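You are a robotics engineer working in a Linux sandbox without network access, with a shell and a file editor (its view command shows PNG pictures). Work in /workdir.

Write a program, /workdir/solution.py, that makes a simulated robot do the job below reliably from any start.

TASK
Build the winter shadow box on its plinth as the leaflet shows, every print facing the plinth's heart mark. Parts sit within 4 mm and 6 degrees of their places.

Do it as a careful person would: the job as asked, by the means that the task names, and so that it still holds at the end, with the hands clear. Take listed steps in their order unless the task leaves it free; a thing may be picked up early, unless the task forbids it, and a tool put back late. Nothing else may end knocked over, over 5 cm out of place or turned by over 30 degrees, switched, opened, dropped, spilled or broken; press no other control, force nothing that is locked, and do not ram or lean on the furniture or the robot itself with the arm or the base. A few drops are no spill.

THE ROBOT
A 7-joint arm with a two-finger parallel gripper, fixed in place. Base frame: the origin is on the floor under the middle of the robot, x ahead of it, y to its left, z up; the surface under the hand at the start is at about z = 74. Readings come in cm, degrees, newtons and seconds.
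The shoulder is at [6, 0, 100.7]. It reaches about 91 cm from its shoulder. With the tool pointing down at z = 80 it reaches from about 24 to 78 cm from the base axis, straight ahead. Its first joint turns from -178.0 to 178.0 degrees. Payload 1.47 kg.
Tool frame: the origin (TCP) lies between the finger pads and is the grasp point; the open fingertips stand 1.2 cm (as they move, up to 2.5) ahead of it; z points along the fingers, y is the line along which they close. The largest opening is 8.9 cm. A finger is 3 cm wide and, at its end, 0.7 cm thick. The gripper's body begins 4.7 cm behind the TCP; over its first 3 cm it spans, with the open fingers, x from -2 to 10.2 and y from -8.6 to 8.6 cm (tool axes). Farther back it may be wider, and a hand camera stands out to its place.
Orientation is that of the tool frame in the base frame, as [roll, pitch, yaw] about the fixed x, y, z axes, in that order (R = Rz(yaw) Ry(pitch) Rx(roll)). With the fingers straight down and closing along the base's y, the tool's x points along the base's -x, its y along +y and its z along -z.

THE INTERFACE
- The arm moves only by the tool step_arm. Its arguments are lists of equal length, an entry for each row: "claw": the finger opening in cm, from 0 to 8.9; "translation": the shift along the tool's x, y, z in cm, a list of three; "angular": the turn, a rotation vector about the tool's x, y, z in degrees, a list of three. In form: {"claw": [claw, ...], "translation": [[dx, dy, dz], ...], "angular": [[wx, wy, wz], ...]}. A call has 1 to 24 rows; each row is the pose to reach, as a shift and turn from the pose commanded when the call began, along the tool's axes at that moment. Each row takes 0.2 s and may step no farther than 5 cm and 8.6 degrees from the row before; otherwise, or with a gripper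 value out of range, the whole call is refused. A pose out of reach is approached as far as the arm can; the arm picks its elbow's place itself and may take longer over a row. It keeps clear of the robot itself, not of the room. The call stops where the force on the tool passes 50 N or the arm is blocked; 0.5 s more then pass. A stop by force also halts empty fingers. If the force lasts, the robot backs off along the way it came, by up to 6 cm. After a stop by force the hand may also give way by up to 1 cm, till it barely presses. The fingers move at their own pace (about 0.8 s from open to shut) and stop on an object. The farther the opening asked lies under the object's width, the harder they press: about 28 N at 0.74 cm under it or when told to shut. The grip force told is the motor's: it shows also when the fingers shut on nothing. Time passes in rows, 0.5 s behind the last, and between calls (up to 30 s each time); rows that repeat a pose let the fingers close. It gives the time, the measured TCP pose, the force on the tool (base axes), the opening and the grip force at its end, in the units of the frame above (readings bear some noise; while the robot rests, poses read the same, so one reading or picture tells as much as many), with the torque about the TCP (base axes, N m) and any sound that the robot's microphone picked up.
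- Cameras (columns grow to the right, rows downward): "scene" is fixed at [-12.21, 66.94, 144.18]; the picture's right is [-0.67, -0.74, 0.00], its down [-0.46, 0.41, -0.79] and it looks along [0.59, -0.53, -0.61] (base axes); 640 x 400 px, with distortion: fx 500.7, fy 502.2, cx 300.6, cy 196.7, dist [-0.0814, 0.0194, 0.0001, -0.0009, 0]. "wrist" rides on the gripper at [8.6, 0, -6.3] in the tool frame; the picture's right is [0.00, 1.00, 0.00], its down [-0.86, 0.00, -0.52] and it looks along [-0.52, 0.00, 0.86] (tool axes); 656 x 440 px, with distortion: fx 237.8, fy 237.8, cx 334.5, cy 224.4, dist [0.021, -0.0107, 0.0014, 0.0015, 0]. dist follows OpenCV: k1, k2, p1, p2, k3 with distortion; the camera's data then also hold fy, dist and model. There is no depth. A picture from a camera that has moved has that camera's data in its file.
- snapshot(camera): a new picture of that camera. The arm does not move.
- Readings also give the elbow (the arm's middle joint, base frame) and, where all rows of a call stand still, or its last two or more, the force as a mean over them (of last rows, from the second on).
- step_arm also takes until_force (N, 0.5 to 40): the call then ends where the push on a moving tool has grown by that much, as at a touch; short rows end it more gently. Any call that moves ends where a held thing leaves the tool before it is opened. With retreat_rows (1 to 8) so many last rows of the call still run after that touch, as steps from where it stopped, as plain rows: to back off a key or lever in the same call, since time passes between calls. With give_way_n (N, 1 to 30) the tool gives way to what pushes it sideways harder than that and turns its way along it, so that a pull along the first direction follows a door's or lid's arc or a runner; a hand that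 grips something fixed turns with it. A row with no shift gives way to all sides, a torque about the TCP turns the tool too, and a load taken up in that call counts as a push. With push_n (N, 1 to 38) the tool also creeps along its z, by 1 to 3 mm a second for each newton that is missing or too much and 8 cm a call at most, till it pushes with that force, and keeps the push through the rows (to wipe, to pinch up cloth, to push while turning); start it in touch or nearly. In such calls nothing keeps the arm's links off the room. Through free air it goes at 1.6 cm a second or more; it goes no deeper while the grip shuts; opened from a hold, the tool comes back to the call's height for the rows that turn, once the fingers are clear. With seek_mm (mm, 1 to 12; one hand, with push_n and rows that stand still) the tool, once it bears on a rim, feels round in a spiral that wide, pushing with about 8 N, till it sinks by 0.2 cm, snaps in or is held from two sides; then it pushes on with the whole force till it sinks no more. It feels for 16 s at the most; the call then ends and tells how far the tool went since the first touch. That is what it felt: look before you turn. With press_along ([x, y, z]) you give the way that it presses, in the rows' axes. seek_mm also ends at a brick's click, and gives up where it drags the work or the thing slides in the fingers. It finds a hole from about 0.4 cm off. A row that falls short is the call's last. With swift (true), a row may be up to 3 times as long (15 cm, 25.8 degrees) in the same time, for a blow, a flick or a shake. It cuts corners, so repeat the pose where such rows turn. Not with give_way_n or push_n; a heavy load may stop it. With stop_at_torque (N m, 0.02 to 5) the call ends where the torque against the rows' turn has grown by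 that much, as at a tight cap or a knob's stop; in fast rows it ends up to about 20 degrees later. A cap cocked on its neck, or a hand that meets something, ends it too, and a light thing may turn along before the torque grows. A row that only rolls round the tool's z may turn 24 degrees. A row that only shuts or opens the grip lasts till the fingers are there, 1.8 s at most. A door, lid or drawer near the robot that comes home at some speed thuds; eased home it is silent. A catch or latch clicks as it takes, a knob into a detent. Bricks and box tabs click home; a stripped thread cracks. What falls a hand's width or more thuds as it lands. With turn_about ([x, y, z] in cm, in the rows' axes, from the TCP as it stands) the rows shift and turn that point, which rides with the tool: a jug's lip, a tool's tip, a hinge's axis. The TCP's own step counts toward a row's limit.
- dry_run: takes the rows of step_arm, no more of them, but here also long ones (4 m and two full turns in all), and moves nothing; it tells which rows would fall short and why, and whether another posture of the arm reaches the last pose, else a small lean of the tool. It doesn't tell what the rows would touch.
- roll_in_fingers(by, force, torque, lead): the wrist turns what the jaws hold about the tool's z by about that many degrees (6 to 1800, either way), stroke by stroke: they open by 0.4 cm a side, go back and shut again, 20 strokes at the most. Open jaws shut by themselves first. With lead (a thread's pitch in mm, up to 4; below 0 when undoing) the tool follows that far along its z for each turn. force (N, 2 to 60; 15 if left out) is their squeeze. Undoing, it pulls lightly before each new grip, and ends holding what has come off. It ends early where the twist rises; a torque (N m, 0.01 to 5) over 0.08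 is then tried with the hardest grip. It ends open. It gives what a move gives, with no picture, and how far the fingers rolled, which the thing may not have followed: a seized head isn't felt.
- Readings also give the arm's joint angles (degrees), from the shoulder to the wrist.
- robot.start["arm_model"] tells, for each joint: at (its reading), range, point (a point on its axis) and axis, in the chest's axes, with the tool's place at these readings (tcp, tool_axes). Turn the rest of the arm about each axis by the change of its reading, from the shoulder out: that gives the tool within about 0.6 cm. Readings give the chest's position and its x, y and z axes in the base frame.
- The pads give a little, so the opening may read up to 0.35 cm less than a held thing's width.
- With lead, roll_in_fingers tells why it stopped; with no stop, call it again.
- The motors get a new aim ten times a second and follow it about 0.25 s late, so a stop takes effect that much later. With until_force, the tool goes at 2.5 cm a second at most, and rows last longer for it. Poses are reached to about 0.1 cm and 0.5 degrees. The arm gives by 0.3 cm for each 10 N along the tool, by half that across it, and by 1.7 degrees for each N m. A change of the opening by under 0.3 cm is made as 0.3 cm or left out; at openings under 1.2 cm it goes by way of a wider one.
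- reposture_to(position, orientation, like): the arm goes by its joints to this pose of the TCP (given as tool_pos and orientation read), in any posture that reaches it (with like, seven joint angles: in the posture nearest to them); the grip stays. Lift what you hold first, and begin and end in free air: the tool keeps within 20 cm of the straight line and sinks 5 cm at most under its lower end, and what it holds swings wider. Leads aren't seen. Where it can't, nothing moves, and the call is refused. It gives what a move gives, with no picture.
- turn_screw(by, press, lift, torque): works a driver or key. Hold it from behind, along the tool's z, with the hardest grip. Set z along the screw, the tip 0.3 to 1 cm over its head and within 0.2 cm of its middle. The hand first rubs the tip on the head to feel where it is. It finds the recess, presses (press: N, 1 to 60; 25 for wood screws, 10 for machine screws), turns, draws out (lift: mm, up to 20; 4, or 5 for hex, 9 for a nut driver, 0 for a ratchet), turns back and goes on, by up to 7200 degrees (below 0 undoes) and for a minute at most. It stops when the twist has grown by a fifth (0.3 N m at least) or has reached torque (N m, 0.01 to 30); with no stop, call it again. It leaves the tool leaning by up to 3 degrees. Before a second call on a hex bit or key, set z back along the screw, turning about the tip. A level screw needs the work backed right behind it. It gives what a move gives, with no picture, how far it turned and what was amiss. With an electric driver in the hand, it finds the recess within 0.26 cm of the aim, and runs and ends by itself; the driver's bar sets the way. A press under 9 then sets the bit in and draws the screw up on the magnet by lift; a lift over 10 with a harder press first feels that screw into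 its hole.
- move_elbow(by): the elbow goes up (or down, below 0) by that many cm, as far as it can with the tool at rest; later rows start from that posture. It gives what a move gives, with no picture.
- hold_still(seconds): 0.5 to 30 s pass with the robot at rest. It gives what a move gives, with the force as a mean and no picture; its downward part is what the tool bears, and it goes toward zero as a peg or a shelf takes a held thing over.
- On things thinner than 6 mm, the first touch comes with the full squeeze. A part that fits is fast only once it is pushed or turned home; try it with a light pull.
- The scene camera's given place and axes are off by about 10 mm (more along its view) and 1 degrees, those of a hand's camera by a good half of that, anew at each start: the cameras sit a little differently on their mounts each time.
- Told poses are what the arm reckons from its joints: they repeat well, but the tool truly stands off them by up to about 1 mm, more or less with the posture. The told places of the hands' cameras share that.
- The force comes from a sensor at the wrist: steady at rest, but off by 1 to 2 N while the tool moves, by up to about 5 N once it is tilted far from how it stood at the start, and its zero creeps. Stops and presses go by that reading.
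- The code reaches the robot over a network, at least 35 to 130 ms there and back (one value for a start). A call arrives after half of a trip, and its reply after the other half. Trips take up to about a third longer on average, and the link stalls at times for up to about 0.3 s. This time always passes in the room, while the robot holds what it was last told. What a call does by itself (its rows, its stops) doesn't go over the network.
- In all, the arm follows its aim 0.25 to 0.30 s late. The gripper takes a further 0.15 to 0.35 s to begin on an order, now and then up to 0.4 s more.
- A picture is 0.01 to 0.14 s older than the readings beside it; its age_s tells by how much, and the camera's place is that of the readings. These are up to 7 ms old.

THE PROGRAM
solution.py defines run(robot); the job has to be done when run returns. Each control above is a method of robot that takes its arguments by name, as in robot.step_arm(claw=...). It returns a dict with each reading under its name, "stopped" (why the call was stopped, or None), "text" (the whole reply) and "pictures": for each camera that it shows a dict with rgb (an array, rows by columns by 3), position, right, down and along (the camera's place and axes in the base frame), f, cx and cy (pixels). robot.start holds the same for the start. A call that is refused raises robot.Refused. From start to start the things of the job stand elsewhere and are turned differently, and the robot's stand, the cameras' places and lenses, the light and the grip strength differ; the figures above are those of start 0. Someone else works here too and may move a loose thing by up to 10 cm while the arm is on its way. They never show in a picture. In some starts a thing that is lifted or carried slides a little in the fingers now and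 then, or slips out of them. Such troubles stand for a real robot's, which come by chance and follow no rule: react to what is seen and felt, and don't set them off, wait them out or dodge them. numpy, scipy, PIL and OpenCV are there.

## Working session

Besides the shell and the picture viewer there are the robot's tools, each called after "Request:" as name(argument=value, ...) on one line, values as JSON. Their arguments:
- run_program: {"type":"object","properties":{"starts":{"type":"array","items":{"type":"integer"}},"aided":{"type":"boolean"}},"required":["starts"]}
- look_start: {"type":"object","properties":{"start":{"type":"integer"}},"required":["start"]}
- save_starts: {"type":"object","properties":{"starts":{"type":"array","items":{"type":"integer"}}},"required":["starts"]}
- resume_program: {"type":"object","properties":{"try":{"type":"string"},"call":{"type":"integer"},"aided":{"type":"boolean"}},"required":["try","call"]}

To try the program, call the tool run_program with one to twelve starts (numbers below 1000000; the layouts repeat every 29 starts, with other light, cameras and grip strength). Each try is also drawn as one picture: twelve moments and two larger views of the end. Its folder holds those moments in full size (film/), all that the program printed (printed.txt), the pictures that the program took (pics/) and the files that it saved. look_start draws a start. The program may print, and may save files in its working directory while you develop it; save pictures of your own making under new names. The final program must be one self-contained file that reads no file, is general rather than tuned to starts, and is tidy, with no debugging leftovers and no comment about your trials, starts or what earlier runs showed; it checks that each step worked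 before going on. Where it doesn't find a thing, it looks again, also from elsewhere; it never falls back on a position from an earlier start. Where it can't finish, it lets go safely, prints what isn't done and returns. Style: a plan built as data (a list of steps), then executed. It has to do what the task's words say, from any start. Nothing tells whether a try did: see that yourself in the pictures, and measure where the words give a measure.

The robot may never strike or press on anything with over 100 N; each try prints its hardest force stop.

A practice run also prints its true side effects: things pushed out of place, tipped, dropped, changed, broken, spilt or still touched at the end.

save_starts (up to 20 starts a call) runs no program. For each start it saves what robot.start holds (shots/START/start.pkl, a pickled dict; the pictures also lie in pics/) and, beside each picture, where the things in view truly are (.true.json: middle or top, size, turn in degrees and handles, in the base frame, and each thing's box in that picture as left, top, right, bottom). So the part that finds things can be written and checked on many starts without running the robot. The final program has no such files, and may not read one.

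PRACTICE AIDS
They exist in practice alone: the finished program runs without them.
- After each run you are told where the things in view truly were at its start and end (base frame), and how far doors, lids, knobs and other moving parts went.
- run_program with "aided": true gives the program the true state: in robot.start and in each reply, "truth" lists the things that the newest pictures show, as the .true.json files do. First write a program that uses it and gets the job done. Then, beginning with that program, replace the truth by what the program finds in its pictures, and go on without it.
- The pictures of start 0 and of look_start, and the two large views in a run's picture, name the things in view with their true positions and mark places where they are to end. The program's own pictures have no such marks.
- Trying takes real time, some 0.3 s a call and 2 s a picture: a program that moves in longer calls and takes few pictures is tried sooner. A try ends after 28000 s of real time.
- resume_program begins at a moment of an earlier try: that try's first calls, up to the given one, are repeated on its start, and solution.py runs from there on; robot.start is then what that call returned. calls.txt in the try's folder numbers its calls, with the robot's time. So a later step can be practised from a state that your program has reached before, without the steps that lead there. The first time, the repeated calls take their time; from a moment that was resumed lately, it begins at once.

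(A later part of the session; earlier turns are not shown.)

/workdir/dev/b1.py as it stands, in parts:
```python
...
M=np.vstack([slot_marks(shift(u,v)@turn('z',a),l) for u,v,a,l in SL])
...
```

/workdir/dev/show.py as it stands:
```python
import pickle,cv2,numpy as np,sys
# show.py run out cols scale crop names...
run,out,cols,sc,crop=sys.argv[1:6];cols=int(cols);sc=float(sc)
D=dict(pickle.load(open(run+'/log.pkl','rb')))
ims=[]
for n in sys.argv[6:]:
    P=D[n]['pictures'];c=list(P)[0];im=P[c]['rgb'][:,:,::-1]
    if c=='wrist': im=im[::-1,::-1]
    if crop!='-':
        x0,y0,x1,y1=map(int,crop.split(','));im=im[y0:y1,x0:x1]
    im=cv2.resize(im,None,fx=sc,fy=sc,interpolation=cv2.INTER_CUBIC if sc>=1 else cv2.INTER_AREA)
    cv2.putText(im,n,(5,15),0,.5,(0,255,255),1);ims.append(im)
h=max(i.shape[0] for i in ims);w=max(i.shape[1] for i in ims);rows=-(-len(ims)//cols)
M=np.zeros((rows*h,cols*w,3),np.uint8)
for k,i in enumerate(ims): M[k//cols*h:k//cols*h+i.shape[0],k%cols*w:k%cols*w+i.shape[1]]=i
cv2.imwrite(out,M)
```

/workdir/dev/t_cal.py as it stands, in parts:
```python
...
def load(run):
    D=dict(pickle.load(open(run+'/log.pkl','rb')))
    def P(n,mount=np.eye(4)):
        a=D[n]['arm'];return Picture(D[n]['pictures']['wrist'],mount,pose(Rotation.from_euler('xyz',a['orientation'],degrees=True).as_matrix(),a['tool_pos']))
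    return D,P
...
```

```bash
cd /workdir; for s in 0 1 11; do echo == $s; grep -v "^  G" runs/011_start$s/out.txt | cut -c1-170; done; python3 dev/show.py runs/011_start0 v/a.png 3 0.9 - "snowy hills panel_grip" "snowy hills panel_hover" "snowy hills panel_done" tl_pre "tea light_grip" "window frame_hover"
```

```text
== 0
K [36.21 16.98 76.95  0.    0.   -0.02] 0.986228813559322 [-0.93 -0.13  1.1   0.09  0.59  0.11]
snowman lean 0 [-0.02  0.02  2.75]
snowman 0.28 0.28 (array([ 0.02, -0.  ,  2.52]), 0) (array([-0.01, -0.03,  2.54]), 0)
  seat [0.21] [-0.    0.02  0.21] [ 0.  -0.3  0.4]
  end (array([-0.01,  0.02,  2.75]), 0)
fir tree lean 0 [-0.02  0.02  2.95]
fir tree 0.28 0.28 (array([ 0.04, -0.08,  2.31]), 0) (array([ 0.02, -0.04,  2.29]), 0)
  seat [0.01] [-0.   -0.04  0.01] [-0.1 -0.4  0.5]
  end (array([-0.01,  0.02,  2.95]), 0)
village panel lean 0 [-0.02  0.02  3.45]
village panel 0.28 0.28 (array([ 0.4 , -0.07,  2.16]), 0) (array([ 0.35, -0.06,  2.16]), 0)
  seat [ 1.07 -0.04] [ 0.06 -0.   -0.04] [-1.  -0.2  4.6]
  end (array([-0.01,  0.12,  3.45]), 0)
snowy hills panel lean 0 [-0.02  0.02  3.65]
snowy hills panel 0.28 0.28 (array([-1.95,  0.  ,  3.5 ]), 0) (array([-2.06,  0.05,  5.6 ]), 1)
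  seat [2.19 2.15 2.12 2.1 ] [-0.02 -0.05  2.1 ] [-0.3 -2.8  6.5]
  end (array([-0.11, -0.08,  3.65]), 0)
tea light 2.92 2.92 (array([9.68, 1.5 , 1.77]), 0) (array([10.44, -5.05,  5.94]), 0)
  seat [-0.3] [ 0.06  0.01 -0.3 ] [ 0.2 -0.3 -0.2]
night sky panel lean 0 [-0.02  0.02  5.25]
night sky panel 0.28 0.28 (array([ 0.02, -0.  ,  4.96]), 0) (array([ 0.  , -0.01,  4.96]), 0)
  seat [0.] [-0.04 -0.    0.  ] [ 0.  -0.6 -0.1]
  end (array([-0.01,  0.02,  5.25]), 0)
side wall lean 0 [-0.01  0.02  5.25]
side wall 0.28 0.28 (array([-0.02,  0.05,  4.98]), 0) (array([-0.03, -0.03,  5.04]), 0)
  seat [0.03] [ 0.01 -0.02  0.03] [-0.2 -0.2  0.8]
  end (array([ 0.03, -0.11,  5.25]), 0)
side wall lean 0 [-0.01  0.02  5.25]
side wall 0.28 0.28 (array([-0.02,  0.02,  4.98]), 0) (array([-0.03, -0.02,  4.99]), 0)
  seat [-0.04] [ 0.06  0.04 -0.04] [ 0.1 -0.4  0.3]
  end (array([ 0.03, -0.01,  5.25]), 0)
window frame lean 0 [-0.02  0.02  5.25]
window frame 0.28 0.28 (array([ 0.03, -0.05,  5.42]), 0) (array([-0.01, -0.  ,  5.87]), 0)
  seat [0.46] [-0.03  0.04  0.46] [-0.4 -0.2  0.3]
  end (array([-0.01,  0.02,  5.25]), 0)
lid 1.8 1.8 (array([ 0.01, -0.07,  2.48]), 0) (array([-0.01, -0.02,  2.53]), 0)
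  seat [0.12] [0.03 0.01 0.12] [ 0.3 -0.5 -0.8]
{'name': 'shadow box lid', 'centre': [36.2, 17.0, 86.5], 'size': [14.9, 12.6, 2.8], 'yaw': 90.0, 'tilt': 0, 'foot_top_z': [85.1, 87.9]}
host [-0.01  0.02 10.95 -0.   -0.    0.  ] [ 0.01 -0.01 10.95 -0.   -0.    0.  ] 0.7073170731707317
heart topper lean 0 [-0.02  0.01  2.55]
heart topper 0.28 0.28 (array([ 0.02, -0.01,  2.44]), 0) (array([ 0.08, -0.02,  2.51]), 1)
  seat [0.05] [0.02 0.04 0.05] [-0.1 -0.6  0.7]
  end (array([-0.03,  0.03,  2.5 ]), 0)
round topper lean 0 [-0.02  0.01  2.55]
round topper 0.33 0.33 (array([ 0.05, -0.02,  2.37]), 0) (array([ 0.01, -0.04,  2.37]), 0)
  seat [-0.03] [ 0.04  0.03 -0.03] [-0.2 -0.3  0.3]
  end (array([-0.03,  0.03,  2.5 ]), 1)
== 1
K [36.14 27.02 77.12  0.    0.    0.1 ] 0.9936440677966102 [-0.28  0.38  0.23 -0.2   0.82 -0.28]
snowman lean 0 [ 0.09 -0.02  2.58]
snowman 0.28 0.28 (array([-0.02,  0.02,  2.65]), 0) (array([-0.02, -0.  ,  2.77]), 0)
  seat [1.24 0.01] [-0.01 -0.03  0.01] [-0.8 -0.9  5.2]
  end (array([ 0.05, -0.12,  2.58]), 0)
fir tree lean 0 [ 0.1  -0.02  2.78]
fir tree 0.28 0.28 (array([-0.01,  0.01,  2.41]), 0) (array([-0.06,  0.07,  2.38]), 1)
  seat [-0.06] [ 0.02  0.01 -0.06] [0.2 0.  0. ]
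  end (array([ 0.07, -0.02,  2.78]), 0)
village panel lean 0 [ 0.09 -0.03  3.28]
village panel 0.28 0.28 (array([0.29, 0.09, 2.41]), 0) (array([0.29, 0.07, 2.72]), 2)
  seat [1.58 0.32] [ 0.07 -0.01  0.32] [-1.1 -1.2  5.4]
  end (array([ 0.06, -0.02,  3.28]), 0)
snowy hills panel lean 0 [ 0.09 -0.04  3.48]
snowy hills panel 0.28 0.28 (array([-2.04,  0.08,  3.59]), 0) (array([-2.07,  0.02,  3.65]), 0)
  seat [ 1.14 -0.07] [ 0.05  0.04 -0.07] [-1.2 -1.9  6.9]
  end (array([ 0.06, -0.02,  3.48]), 0)
tea light 3.67 3.67 (array([0.03, 0.01, 1.79]), 0) (array([0.1 , 0.05, 1.83]), 0)
  seat [-0.3] [ 0.01 -0.01 -0.3 ] [0.1 0.5 0.4]
night sky panel lean 0 [ 0.09 -0.05  5.08]
night sky panel 0.28 0.28 (array([-0.05,  0.11,  5.15]), 0) (array([-0.01, -0.  ,  5.51]), 0)
  seat [0.35] [-0.04  0.05  0.35] [0.2 0.1 0.1]
  end (array([ 0.06, -0.03,  5.08]), 0)
side wall lean 0 [ 0.03 -0.04  5.09]
side wall 0.28 0.28 (array([-0.04,  0.07,  5.08]), 0) (array([0.  , 0.03, 5.36]), 0)
  seat [0.17] [-0.04 -0.04  0.17] [0.3 0.1 0.3]
  end (array([0.07, 0.07, 5.08]), 0)
side wall lean 0 [ 0.03 -0.05  5.09]
side wall 0.28 0.28 (array([-0.04,  0.01,  5.17]), 0) (array([0.01, 0.04, 5.23]), 0)
  seat [1.02 0.04] [0.06 0.03 0.04] [-2.2  0.   5.6]
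  end (array([0.07, 0.05, 5.09]), 0)
window frame lean 0 [ 0.09 -0.04  5.08]
window frame 0.28 0.33 (array([-0.02,  0.13,  5.56]), 0) (array([0.05, 0.08, 5.51]), 1)
  seat [2.07 1.52 1.26 0.44] [ 0.07 -0.07  0.44] [-1.6 -0.2 -0.8]
  end (array([ 0.06, -0.01,  5.08]), 0)
== 11
K [46.19 31.95 76.96  0.    0.   -0.15] 1.0 [-0.14  0.42 -1.89  0.12 -0.07 -0.24]
snowman lean 0 [-0.03  0.05  2.74]
snowman 0.29 0.29 (array([-0.01, -0.01,  2.51]), 0) (array([-0.03, -0.02,  2.6 ]), 0)
  seat [0.02] [0.01 0.01 0.02] [-0.3 -0.1  0.3]
  end (array([0.02, 0.04, 2.74]), 0)
fir tree lean 0 [-0.05  0.05  2.94]
fir tree 0.29 0.29 (array([ 0.03, -0.03,  2.38]), 0) (array([0.07, 0.01, 2.39]), 0)
  seat [0.08] [0.01 0.02 0.08] [-0.2 -0.2  0.1]
  end (array([-0.  ,  0.04,  2.94]), 0)
village panel lean 0 [-0.04  0.06  3.44]
village panel 0.29 0.29 (array([ 0.4 , -0.06,  2.16]), 0) (array([ 0.41, -0.04,  2.16]), 0)
  seat [ 1.   -0.04] [-0.02  0.03 -0.04] [-1.5 -2.7  6. ]
  end (array([-0.09,  0.15,  3.44]), 0)
snowy hills panel lean 12 [-0.04  0.07  3.64]
snowy hills panel 0.29 0.29 (array([-2.22, -0.06,  3.24]), 0) (array([-2.23, -0.  ,  3.27]), 0)
  seat [0.19] [-0.02  0.04  0.19] [-0.3 -0.3  0.1]
  end (array([0.01, 0.06, 3.64]), 0)
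tea light 3.68 3.68 (array([0.  , 0.  , 1.78]), 0) (array([-0.15, -0.08,  1.83]), 0)
  seat [-0.14] [ 0.03  0.05 -0.14] [-0.4 -0.4  0.3]
night sky panel lean 28 [-0.04  0.1   5.24]
night sky panel 0.29 0.29 (array([-1.08, -0.05,  4.7 ]), 0) (array([-1.07, -0.06,  4.72]), 0)
  seat [-0.03] [-0.02  0.04 -0.03] [0.1 0.  0.2]
  end (array([0.01, 0.17, 5.24]), 0)
side wall lean 0 [0.06 0.08 5.24]
side wall 0.29 0.29 (array([0.09, 0.02, 4.99]), 0) (array([ 0.01, -0.05,  4.97]), 0)
  seat [ 0.97 -0.04] [ 0.03  0.07 -0.04] [-1.3 -1.4  5.6]
  end (array([-0.1 , -0.01,  5.24]), 0)
side wall lean 0 [0.06 0.1  5.24]
side wall 0.29 0.29 (array([0.16, 0.07, 4.98]), 0) (array([ 0.08, -0.06,  5.04]), 0)
  seat [ 1.   -0.04] [ 0.02 -0.04 -0.04] [-2.7 -0.9  6.1]
  end (array([-0.  ,  0.13,  5.24]), 0)
window frame lean 16 [-0.44  0.18  5.24]
window frame 0.0 0.0 (array([-1.43, -0.24,  7.77]), 2) (array([17.32, 16.6 , 13.4 ]), 4)
```

View /workdir/v/a.png

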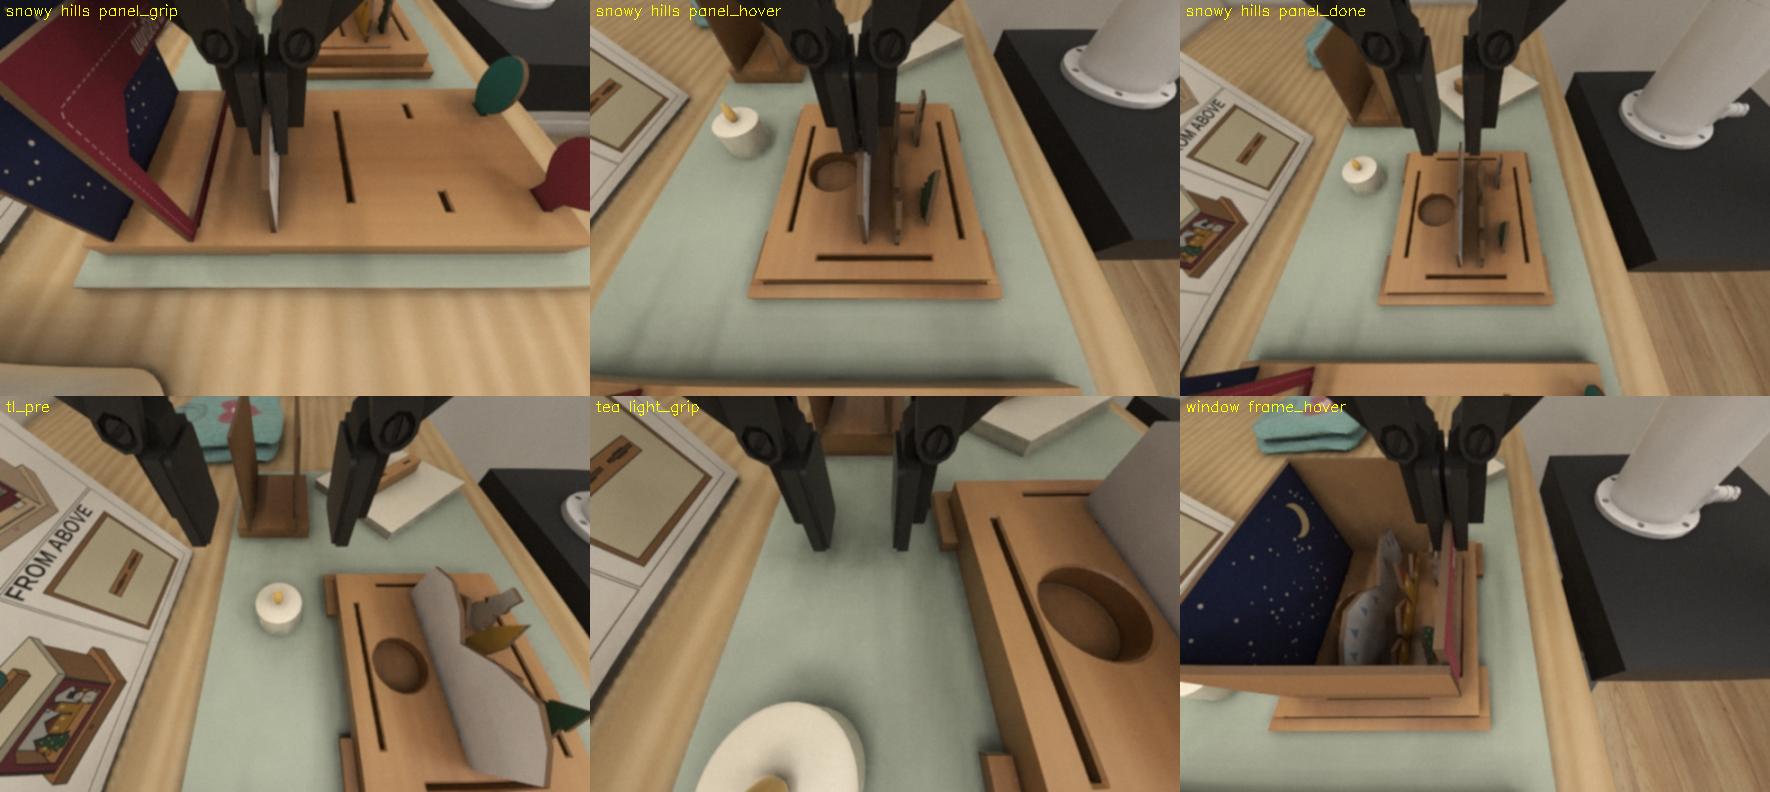

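```bash
cd /workdir; python3 dev/show.py runs/011_start11 v/a.png 3 0.9 - "snowy hills panel_pre" "snowy hills panel_grip" "night sky panel_pre" "night sky panel_grip" "window frame_pre" "window frame_grip"; python3 - <<'E'
import pickle
for n,r in pickle.load(open('runs/011_start11/log.pkl','rb')):
    print(n,[(t['centre'],t['tilt']) for t in r['truth'] if 'frame' in t['name']],end='; ')
print()
for n,r in pickle.load(open('runs/011_start1/log.pkl','rb'))[-3:]: print(n,r['arm']['text'])
E
ls runs/011_start1/film
```

```text
top [([57.5, 51.5, 80.5], 0)]; p0 [([57.5, 51.5, 80.5], 0)]; p1 [([57.5, 51.5, 80.5], 0)]; p2 [([57.5, 51.5, 80.5], 0)]; p3 [([57.5, 51.5, 80.5], 0)]; p4 [([57.5, 51.5, 80.5], 0)]; p5 [([57.5, 51.5, 80.5], 0)]; p6 [([57.5, 51.5, 80.5], 0)]; p7 [([57.5, 51.5, 80.5], 0)]; snowman_pre [([57.5, 51.5, 80.5], 0)]; snowman_grip [([57.5, 51.5, 80.5], 0)]; snowman_hover [([57.5, 51.5, 80.5], 0)]; snowman_done [([57.5, 51.5, 80.5], 0)]; fir tree_pre [([57.5, 51.5, 80.5], 0)]; fir tree_grip [([57.5, 51.5, 80.5], 0)]; fir tree_hover [([57.5, 51.5, 80.5], 0)]; fir tree_done [([57.5, 51.5, 80.5], 0)]; village panel_pre [([57.5, 51.5, 80.5], 0)]; village panel_grip [([57.5, 51.5, 80.5], 0)]; village panel_hover [([57.5, 51.5, 80.5], 0)]; village panel_done [([57.5, 51.5, 80.5], 0)]; snowy hills panel_pre [([57.5, 51.5, 80.5], 0)]; snowy hills panel_grip [([57.2, 51.6, 80.5], 4)]; snowy hills panel_hover [([57.2, 51.6, 80.5], 4)]; snowy hills panel_done [([57.2, 51.6, 80.5], 4)]; tl_far [([57.2, 51.6, 80.5], 4)]; tl_pre [([57.2, 51.6, 80.5], 4)]; tea light_grip [([57.2, 51.6, 80.5], 4)]; tea light_hover [([57.2, 51.6, 80.5], 4)]; tl_done [([57.2, 51.6, 80.5], 4)]; night sky panel_pre [([57.2, 51.6, 80.5], 4)]; night sky panel_grip [([57.2, 51.6, 80.5], 4)]; night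 sky panel_hover [([57.2, 51.6, 80.5], 4)]; night sky panel_done [([57.2, 51.6, 80.5], 4)]; side wall_pre [([57.2, 51.6, 80.5], 4)]; side wall_grip [([57.2, 51.6, 80.5], 4)]; side wall_hover [([57.2, 51.6, 80.5], 4)]; side wall_done [([57.2, 51.6, 80.5], 4)]; side wall_pre [([57.2, 51.6, 80.5], 4)]; side wall_grip [([57.2, 51.6, 80.5], 4)]; side wall_hover [([57.2, 51.6, 80.5], 4)]; side wall_done [([57.1, 51.6, 80.5], 4)]; window frame_pre [([57.1, 51.6, 80.5], 4)]; window frame_grip [([57.3, 51.5, 80.5], 2)]; window frame_hover [([57.2, 51.5, 80.5], 4)]; 
window frame_done time: 261.6
tool_pos: [30.57, 26.88, 91.96]
orientation: [179.8, 0.0, 90.0]
contact_force: [-0.1, 0.2, -0.3]
wrist_torque: [-0.03, -0.02, 0.0]
gripper_width: 1.27
finger_force: 0.0
joint angles: [-64.0, 38.2, 118.4, 140.3, -37.1, 65.4, -12.0]
elbow: [17.22, -12.52, 125.3]
joints allow a turn about the tool's z of: [210.0, -190.0]
chest position: [0.01, -0.0, 100.72]
chest axes: [[1.0, 0.0, 0.0], [0.0, 1.0, 0.0], [0.0, 0.0, 1.0]]
lid_far time: 264.7
tool_pos: [33.2, 5.02, 97.12]
orientation: [179.9, -0.1, 39.9]
contact_force: [-0.1, 0.1, -0.2]
mean force: [-0.2, -0.44, -0.15]
wrist_torque: [-0.01, -0.02, 0.01]
gripper_width: 4.0
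finger_force: 0.1
joint angles: [-108.0, 61.6, 135.1, 147.3, -38.5, 86.2, 9.7]
elbow: [2.1, -24.01, 117.9]
joints allow a turn about the tool's z of: [200.0, -220.0]
chest position: [0.01, -0.0, 100.72]
chest axes: [[1.0, 0.0, 0.0], [0.0, 1.0, 0.0], [0.0, 0.0, 1.0]]
lid_pre time: 267.4
tool_pos: [33.16, 7.68, 87.99]
orientation: [179.8, 0.3, 90.4]
contact_force: [0.0, -0.4, -0.2]
wrist_torque: [0.06, -0.01, 0.02]
gripper_width: 4.0
finger_force: 0.0
joint angles: [-96.3, 67.7, 118.2, 155.7, -56.0, 80.5, -28.2]
elbow: [7.72, -26.5, 114.11]
joints allow a turn about the tool's z of: [240.0, -160.0]
the forearm leant on something, up to 19 N
chest position: [0.02, 0.05, 100.71]
chest axes: [[1.0, 0.0, -0.0003], [0.0, 1.0, -0.0007], [0.0003, 0.0007, 1.0]]
00_0s.png
01_21s.png
02_41s.png
03_61s.png
04_78s.png
05_95s.png
06_114s.png
07_135s.png
08_161s.png
09_196s.png
10_232s.png
11_270s.png
```

View /workdir/v/a.png

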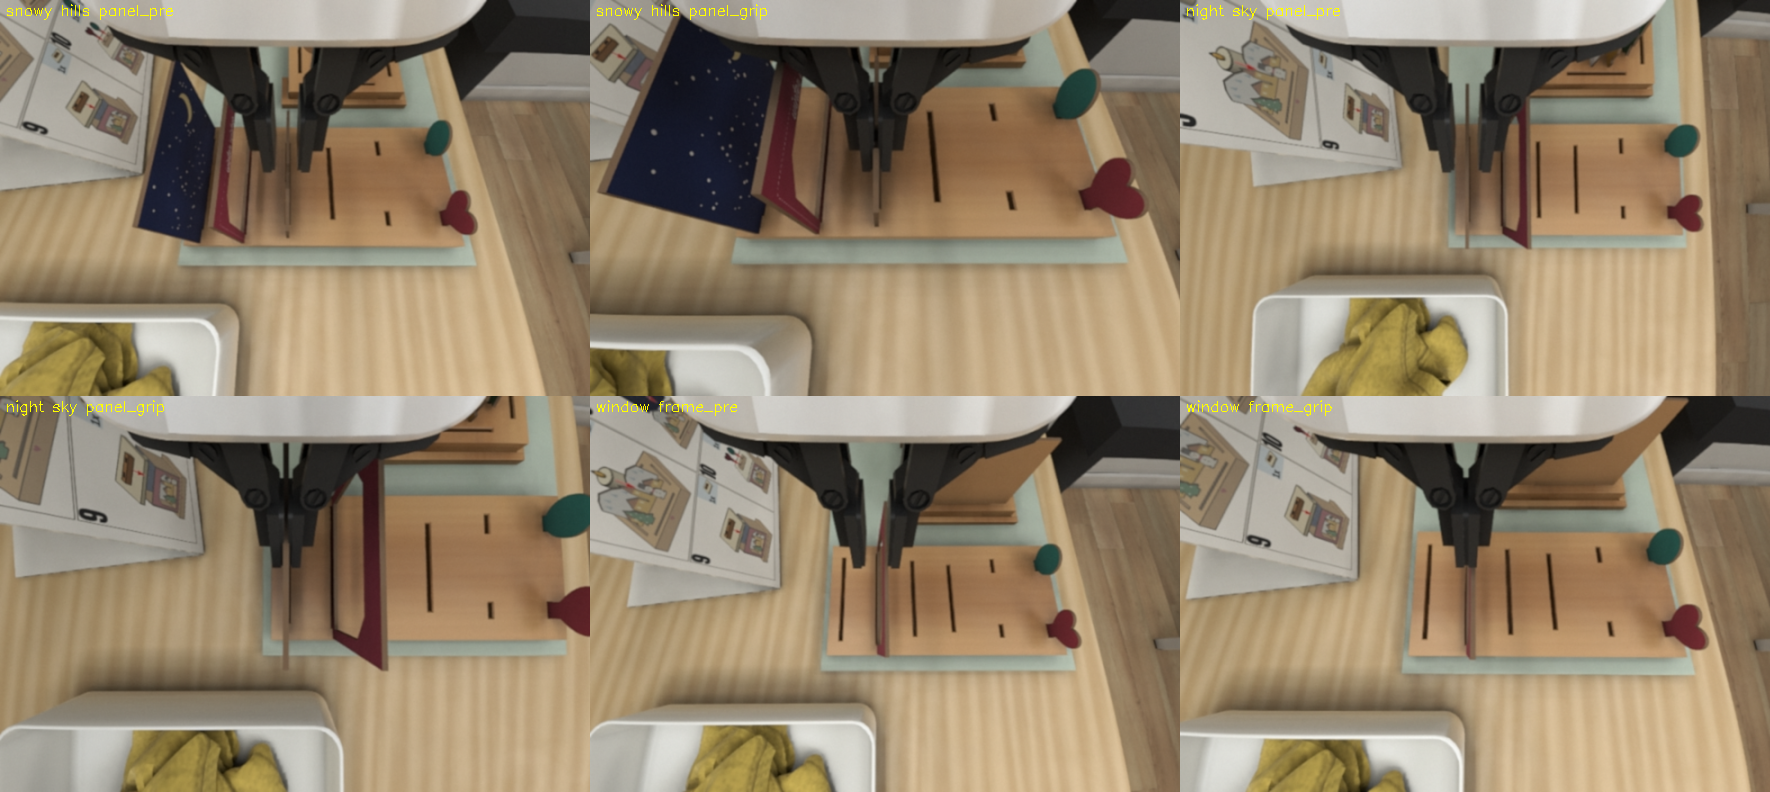

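View /workdir/runs/011_start1/film.png

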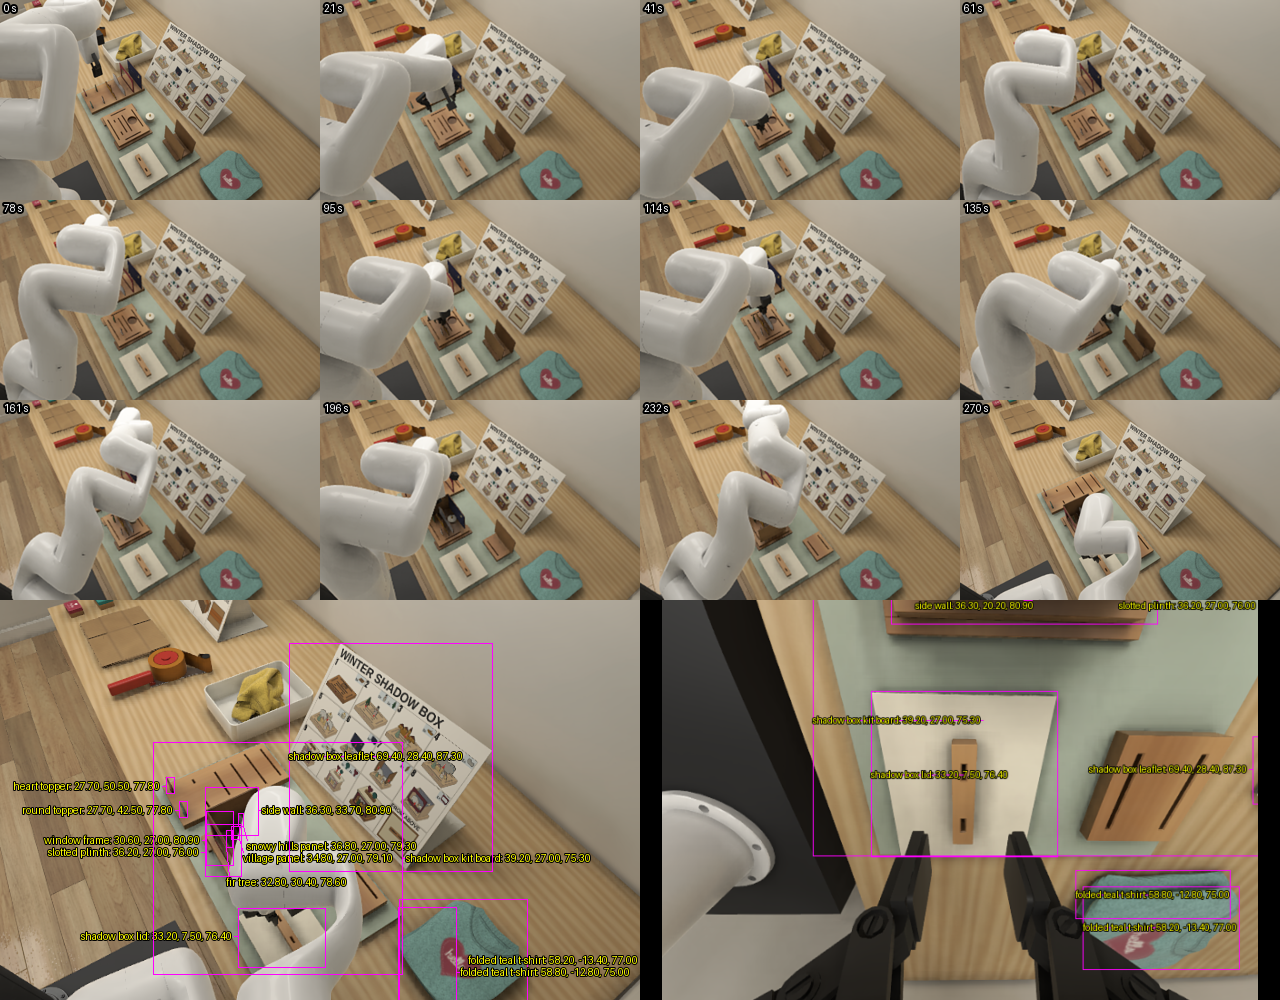

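```bash
cd /workdir; python3 - <<'E'
import pickle,numpy as np
from scipy.spatial.transform import Rotation as R
np.set_printoptions(precision=2,suppress=True,linewidth=200)
for s in range(40):
    st=pickle.load(open(f'shots/{s}/start.pkl','rb'));w=st['pictures']['wrist'];M=R.from_euler('xyz',st['orientation'],degrees=True).as_matrix()
    print(s,M.T@(np.array(w['position'])-st['tool_pos']),M.T@w['along'],M.T@w['right'],w['f'],w['rgb'].shape[:2],np.array(st['tool_pos']),np.array(st['joint angles']).round(0),list(st['pictures']),np.array(st['pictures']['scene']['position']).round(0))
for n,r in pickle.load(open('runs/011_start1/log.pkl','rb'))[::3]: print(n,r['arm']['joint angles'],r['arm']['elbow'])
print(st['arm_model'])
E
```

```text
0 [ 8.65  0.01 -6.31] [-0.52 -0.    0.86] [-0.  1. -0.] 237.8 (440, 656) [ 42.38  32.54 104.39] [  40.    2.    2.  102.    0.   76. -138.] ['scene', 'wrist'] [-12.  67. 144.]
1 [ 8.61 -0.04 -6.26] [-0.52 -0.    0.86] [0. 1. 0.] 237.8 (440, 656) [ 31.77  39.21 102.55] [  56.   -2.    0.  109.    0.   72. -123.] ['scene', 'wrist'] [ 19. -21. 156.]
2 [ 8.58  0.   -6.26] [-0.52 -0.    0.86] [-0.  1. -0.] 237.8 (440, 656) [ 47.82   5.89 105.2 ] [  90.  -35.  -63.  113.  -31.   85. -146.] ['scene', 'wrist'] [ 11.  57. 154.]
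3 [ 8.6  -0.02 -6.28] [-0.52  0.    0.86] [-0.  1. -0.] 237.8 (440, 656) [ 12.34  51.13 108.93] [ 83.   8.   0.  88.   0.  85. -97.] ['scene', 'wrist'] [-10.  96. 174.]
4 [ 8.64  0.01 -6.26] [-0.52  0.    0.85] [ 0.  1. -0.] 237.8 (440, 656) [ 37.25  14.29 109.65] [  64.  -30.  -29.  120.  -14.   88. -141.] ['scene', 'wrist'] [ -3.  63. 152.]
5 [ 8.62 -0.   -6.25] [-0.52  0.    0.86] [-0.  1. -0.] 237.8 (440, 656) [ 28.93  32.89 100.28] [  55.  -14.    0.  126.    0.   68. -125.] ['scene', 'wrist'] [ 39.  91. 143.]
6 [ 8.62  0.03 -6.26] [-0.52 -0.    0.86] [0. 1. 0.] 237.8 (440, 656) [ 46.05  -4.88 106.19] [-93. -46.  60. 114.  38.  93. 139.] ['scene', 'wrist'] [ 44.  79. 158.]
7 [ 8.61 -0.01 -6.28] [-0.52 -0.    0.86] [-0.  1.  0.] 237.8 (440, 656) [ 44.69 -12.02 104.91] [-44. -16.  23. 118.   6.  76. 157.] ['scene', 'wrist'] [ 19.  70. 149.]
8 [ 8.59  0.01 -6.27] [-0.52 -0.    0.86] [-0.  1.  0.] 237.8 (440, 656) [ 16.13  34.78 103.54] [  72.  -23.    2.  128.    1.   75. -107.] ['scene', 'wrist'] [ 19.  83. 148.]
9 [ 8.63  0.02 -6.28] [-0.52  0.    0.86] [ 0.  1. -0.] 237.8 (440, 656) [46.15  3.2  99.29] [  53.  -20.  -44.  127.  -14.   68. -163.] ['scene', 'wrist'] [ 19.  84. 144.]
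10 [ 8.62 -0.02 -6.32] [-0.52  0.    0.86] [-0.  1. -0.] 237.8 (440, 656) [ 39.09  19.72 108.18] [  59.  -20.  -23.  116.   -8.   82. -142.] ['scene', 'wrist'] [ 26.  60. 157.]
11 [ 8.41 -0.03 -5.84] [-0.52  0.    0.86] [-0.  1. -0.] 237.8 (440, 656) [ 20.76  34.24 108.92] [  67.  -20.   -1.  117.   -0.   83. -113.] ['scene', 'wrist'] [  0.  78. 141.]
12 [ 8.62  0.01 -6.3 ] [-0.52 -0.    0.86] [-0.  1.  0.] 237.8 (440, 656) [ 39.07   2.69 105.7 ] [  74.  -49.  -46.  127.  -33.   92. -141.] ['scene', 'wrist'] [ -6.  94. 224.]
13 [ 8.64 -0.   -6.27] [-0.52  0.    0.86] [-0.  1. -0.] 237.8 (440, 656) [ 19.12  33.47 108.27] [  68.  -23.    1.  120.    0.   82. -112.] ['scene', 'wrist'] [-21.  87. 179.]
14 [ 8.62 -0.02 -6.3 ] [-0.52 -0.    0.86] [0. 1. 0.] 237.8 (440, 656) [ 30.24  40.19 104.31] [  59.   -2.    0.  107.    0.   75. -121.] ['scene', 'wrist'] [ 10. 105. 155.]
15 [ 8.62  0.01 -6.29] [-0.52 -0.    0.86] [0. 1. 0.] 237.8 (440, 656) [ 26.9   43.29 108.57] [  64.    0.    0.   97.    0.   83. -116.] ['scene', 'wrist'] [-29. 182. 209.]
16 [ 8.62  0.   -6.3 ] [-0.52  0.    0.86] [ 0.  1. -0.] 237.8 (440, 656) [ 44.64  29.25 102.32] [  34.    1.    3.  106.   -0.   73. -143.] ['scene', 'wrist'] [ -1.  76. 141.]
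17 [ 8.64 -0.03 -6.29] [-0.52  0.    0.86] [-0.  1. -0.] 237.8 (440, 656) [ 42.97   7.69 100.55] [  86.  -44.  -57.  127.  -36.   82. -136.] ['scene', 'wrist'] [-27.  91. 167.]
18 [ 8.6  -0.06 -6.28] [-0.52  0.    0.86] [ 0.  1. -0.] 237.8 (440, 656) [ 45.89  -6.21 104.12] [-95. -47.  61. 117.  40.  90. 136.] ['scene', 'wrist'] [  2.  99. 176.]
19 [ 8.59  0.05 -6.26] [-0.52 -0.    0.86] [0. 1. 0.] 237.8 (440, 656) [ 39.12   1.46 105.87] [  56.  -40.  -38.  128.  -23.   86. -153.] ['scene', 'wrist'] [ -0.  76. 145.]
20 [ 8.63 -0.04 -6.27] [-0.52 -0.    0.86] [-0.  1.  0.] 237.8 (440, 656) [ 42.83  17.48 107.77] [  79.  -21.  -45.  113.  -15.   83. -141.] ['scene', 'wrist'] [ 21.  96. 134.]
21 [ 8.65  0.03 -6.27] [-0.52  0.    0.86] [-0.  1. -0.] 237.8 (440, 656) [ 46.08  -4.54 107.21] [-93. -45.  59. 112.  38.  94. 140.] ['scene', 'wrist'] [ 10.  55. 157.]
22 [ 8.61  0.01 -6.31] [-0.52  0.    0.86] [ 0.  1. -0.] 237.8 (440, 656) [ 27.1   36.91 109.86] [  60.  -10.    1.  106.    0.   84. -120.] ['scene', 'wrist'] [ 21.  85. 141.]
23 [ 8.6   0.01 -6.28] [-0.52  0.    0.86] [-0.  1. -0.] 237.8 (440, 656) [ 13.76  47.1  101.98] [ 80.  -0.   0. 108.   0.  72. -99.] ['scene', 'wrist'] [-25. 141. 168.]
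24 [ 8.43  0.01 -5.96] [-0.52  0.    0.86] [ 0.  1. -0.] 237.8 (440, 656) [ 38.59  36.92 107.18] [  48.    3.    0.   97.    0.   81. -132.] ['scene', 'wrist'] [ -0.  12. 206.]
25 [ 8.66  0.01 -6.27] [-0.52 -0.    0.86] [0. 1. 0.] 237.8 (440, 656) [ 41.3    3.38 106.42] [  80.  -48.  -50.  122.  -34.   93. -140.] ['scene', 'wrist'] [ 23.  72. 158.]
26 [ 8.64  0.02 -6.25] [-0.52 -0.    0.86] [-0.  1. -0.] 237.8 (440, 656) [ 45.24   9.95 106.14] [  94.  -38.  -59.  114.  -32.   88. -137.] ['scene', 'wrist'] [ -7.  65. 133.]
27 [ 8.65 -0.   -6.3 ] [-0.52 -0.    0.86] [0. 1. 0.] 237.8 (440, 656) [ 16.71  37.13 101.41] [  75.  -18.   -1.  127.   -0.   70. -106.] ['scene', 'wrist'] [ -8.  73. 151.]
28 [ 8.63 -0.01 -6.3 ] [-0.52  0.    0.86] [-0.  1. -0.] 237.8 (440, 656) [ 14.03  45.47 110.05] [  80.   -3.    0.   98.    0.   85. -100.] ['scene', 'wrist'] [-27.  87. 165.]
29 [ 8.62 -0.01 -6.27] [-0.52  0.    0.86] [ 0.  1. -0.] 237.8 (440, 656) [ 45.78   6.83 101.91] [  92.  -43.  -62.  120.  -38.   85. -138.] ['scene', 'wrist'] [ -5.  54. 160.]
30 [ 8.63  0.01 -6.29] [-0.52  0.    0.86] [-0.  1. -0.] 237.8 (440, 656) [ 32.29  41.68 102.57] [  57.    3.    0.  104.    0.   73. -122.] ['scene', 'wrist'] [-21.  70. 134.]
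31 [ 8.6  -0.02 -6.29] [-0.52  0.    0.86] [ 0.  1. -0.] 237.8 (440, 656) [ 39.09   2.29 109.07] [  74.  -48.  -44.  121.  -31.   97. -142.] ['scene', 'wrist'] [  3.  54. 152.]
32 [ 8.63 -0.02 -6.28] [-0.52 -0.    0.85] [0. 1. 0.] 237.8 (440, 656) [ 45.09  10.5  102.14] [  95.  -40.  -62.  120.  -35.   83. -134.] ['scene', 'wrist'] [-14.  89. 175.]
33 [ 8.61  0.   -6.29] [-0.52 -0.    0.86] [-0.  1. -0.] 237.8 (440, 656) [ 20.57  38.85 101.48] [  70.  -12.   -0.  122.    0.   70. -111.] ['scene', 'wrist'] [ 14.  87. 132.]
34 [ 8.62  0.05 -6.28] [-0.52 -0.    0.86] [-0.  1.  0.] 237.8 (440, 656) [ 41.32  -1.23 108.8 ] [  75.  -48.  -48.  118.  -34.   97. -147.] ['scene', 'wrist'] [ 16. 113. 169.]
35 [ 8.58 -0.02 -6.29] [-0.52 -0.    0.86] [-0.  1.  0.] 237.8 (440, 656) [ 45.72   7.22 106.71] [  91.  -40.  -59.  114.  -33.   90. -140.] ['scene', 'wrist'] [ 32.  81. 156.]
36 [ 8.59  0.02 -6.3 ] [-0.52  0.    0.86] [-0.  1. -0.] 237.8 (440, 656) [ 13.54  36.33 101.02] [  78.  -20.   -0.  130.   -0.   70. -102.] ['scene', 'wrist'] [ 11.  54. 158.]
37 [ 8.58 -0.02 -6.3 ] [-0.52 -0.    0.86] [-0.  1.  0.] 237.8 (440, 656) [ 38.52  -7.07 109.65] [-88. -51.  45. 119.  34. 100. 130.] ['scene', 'wrist'] [  1.  81. 139.]
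38 [ 8.65  0.03 -6.27] [-0.52  0.    0.86] [ 0.  1. -0.] 237.8 (440, 656) [ 40.3   22.78 104.19] [  49.  -14.  -14.  118.   -3.   75. -144.] ['scene', 'wrist'] [ 17.  83. 145.]
39 [ 8.62  0.   -6.26] [-0.52  0.    0.85] [-0.  1. -0.] 237.8 (440, 656) [ 22.23  43.93 109.1 ] [  69.   -2.    0.   99.    0.   83. -110.] ['scene', 'wrist'] [  9. -34. 154.]
top [32.3, -14.3, 0.5, 119.8, 0.2, 74.7, -57.3] [4.2, -1.09, 130.4]
p2 [35.4, 1.6, 1.3, 123.2, -0.1, 55.2, -53.3] [10.9, 3.61, 129.78]
p5 [33.7, 14.9, 23.4, 106.7, -19.3, 82.1, 154.0] [14.99, 8.48, 127.79]
snowman_pre [32.5, 14.7, 26.2, 117.6, -8.5, 49.5, -26.5] [14.79, 8.42, 127.92]
snowman_done [25.7, -19.1, 15.1, 144.0, 5.9, 54.8, -53.5] [1.09, -0.8, 129.99]
fir tree_hover [24.1, 0.4, 24.6, 141.0, -0.4, 38.7, -41.1] [9.62, 3.99, 130.0]
village panel_grip [33.4, 31.2, 24.0, 104.5, -16.2, 47.4, -24.8] [20.9, 12.41, 123.33]
snowy hills panel_pre [33.1, 34.2, 25.5, 87.1, -15.9, 62.4, -27.9] [21.79, 13.0, 122.29]
snowy hills panel_done [16.8, -5.9, 26.1, 131.2, 3.2, 54.4, -49.2] [6.89, 2.71, 130.29]
tea light_grip [12.4, 17.9, 18.5, 127.5, -9.7, 35.9, -52.1] [19.1, 4.59, 127.1]
night sky panel_pre [26.5, 42.8, 30.6, 69.0, -21.3, 73.4, -34.0] [25.61, 12.69, 119.09]
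night sky panel_done [1.7, -1.3, 35.3, 126.2, 0.7, 54.9, -53.4] [9.48, 3.11, 130.1]
side wall_hover [-4.6, 4.7, 53.5, 128.3, -5.0, 48.9, 52.0] [11.79, 3.81, 129.61]
side wall_grip [-19.8, 8.7, 29.6, 127.3, -6.1, 45.4, -76.1] [15.3, -0.59, 129.01]
window frame_pre [11.9, 45.0, 55.4, 78.5, -37.0, 75.4, -21.9] [27.51, 8.91, 119.3]
window frame_done [-64.0, 38.2, 118.4, 140.3, -37.1, 65.4, -12.0] [17.22, -12.52, 125.3]
{'at': [69.43, -1.88, 0.27, 98.72, -0.01, 83.11, -110.49], 'range': [[-175.0, 175.0], [-116.0, 118.0], [-175.0, 175.0], [-3.0, 181.0], [-175.0, 175.0], [-95.0, 178.0], [-175.0, 175.0]], 'point': [[6.0, 0.0, 0.0], [6.0, 0.0, 0.0], [5.66, -0.9, 29.28], [7.48, 4.02, 29.46], [19.6, 36.78, 33.07], [19.6, 36.78, 33.07], [22.24, 43.92, 23.38]], 'axis': [[0.0, 0.0, 1.0], [-0.9362, 0.3514, 0.0], [-0.0115, -0.0307, 0.9995], [-0.9379, 0.3469, -0.0002], [0.3445, 0.9312, -0.1191], [-0.9379, 0.3469, -0.0004], [0.0007, 0.0008, -1.0]], 'slides': [False, False, False, False, False, False, False], 'tcp': [22.25, 43.93, 8.4], 'tool_axes': [[-1.0, -0.0034, -0.0007], [-0.0034, 1.0, 0.0008], [0.0007, 0.0008, -1.0]]}
```

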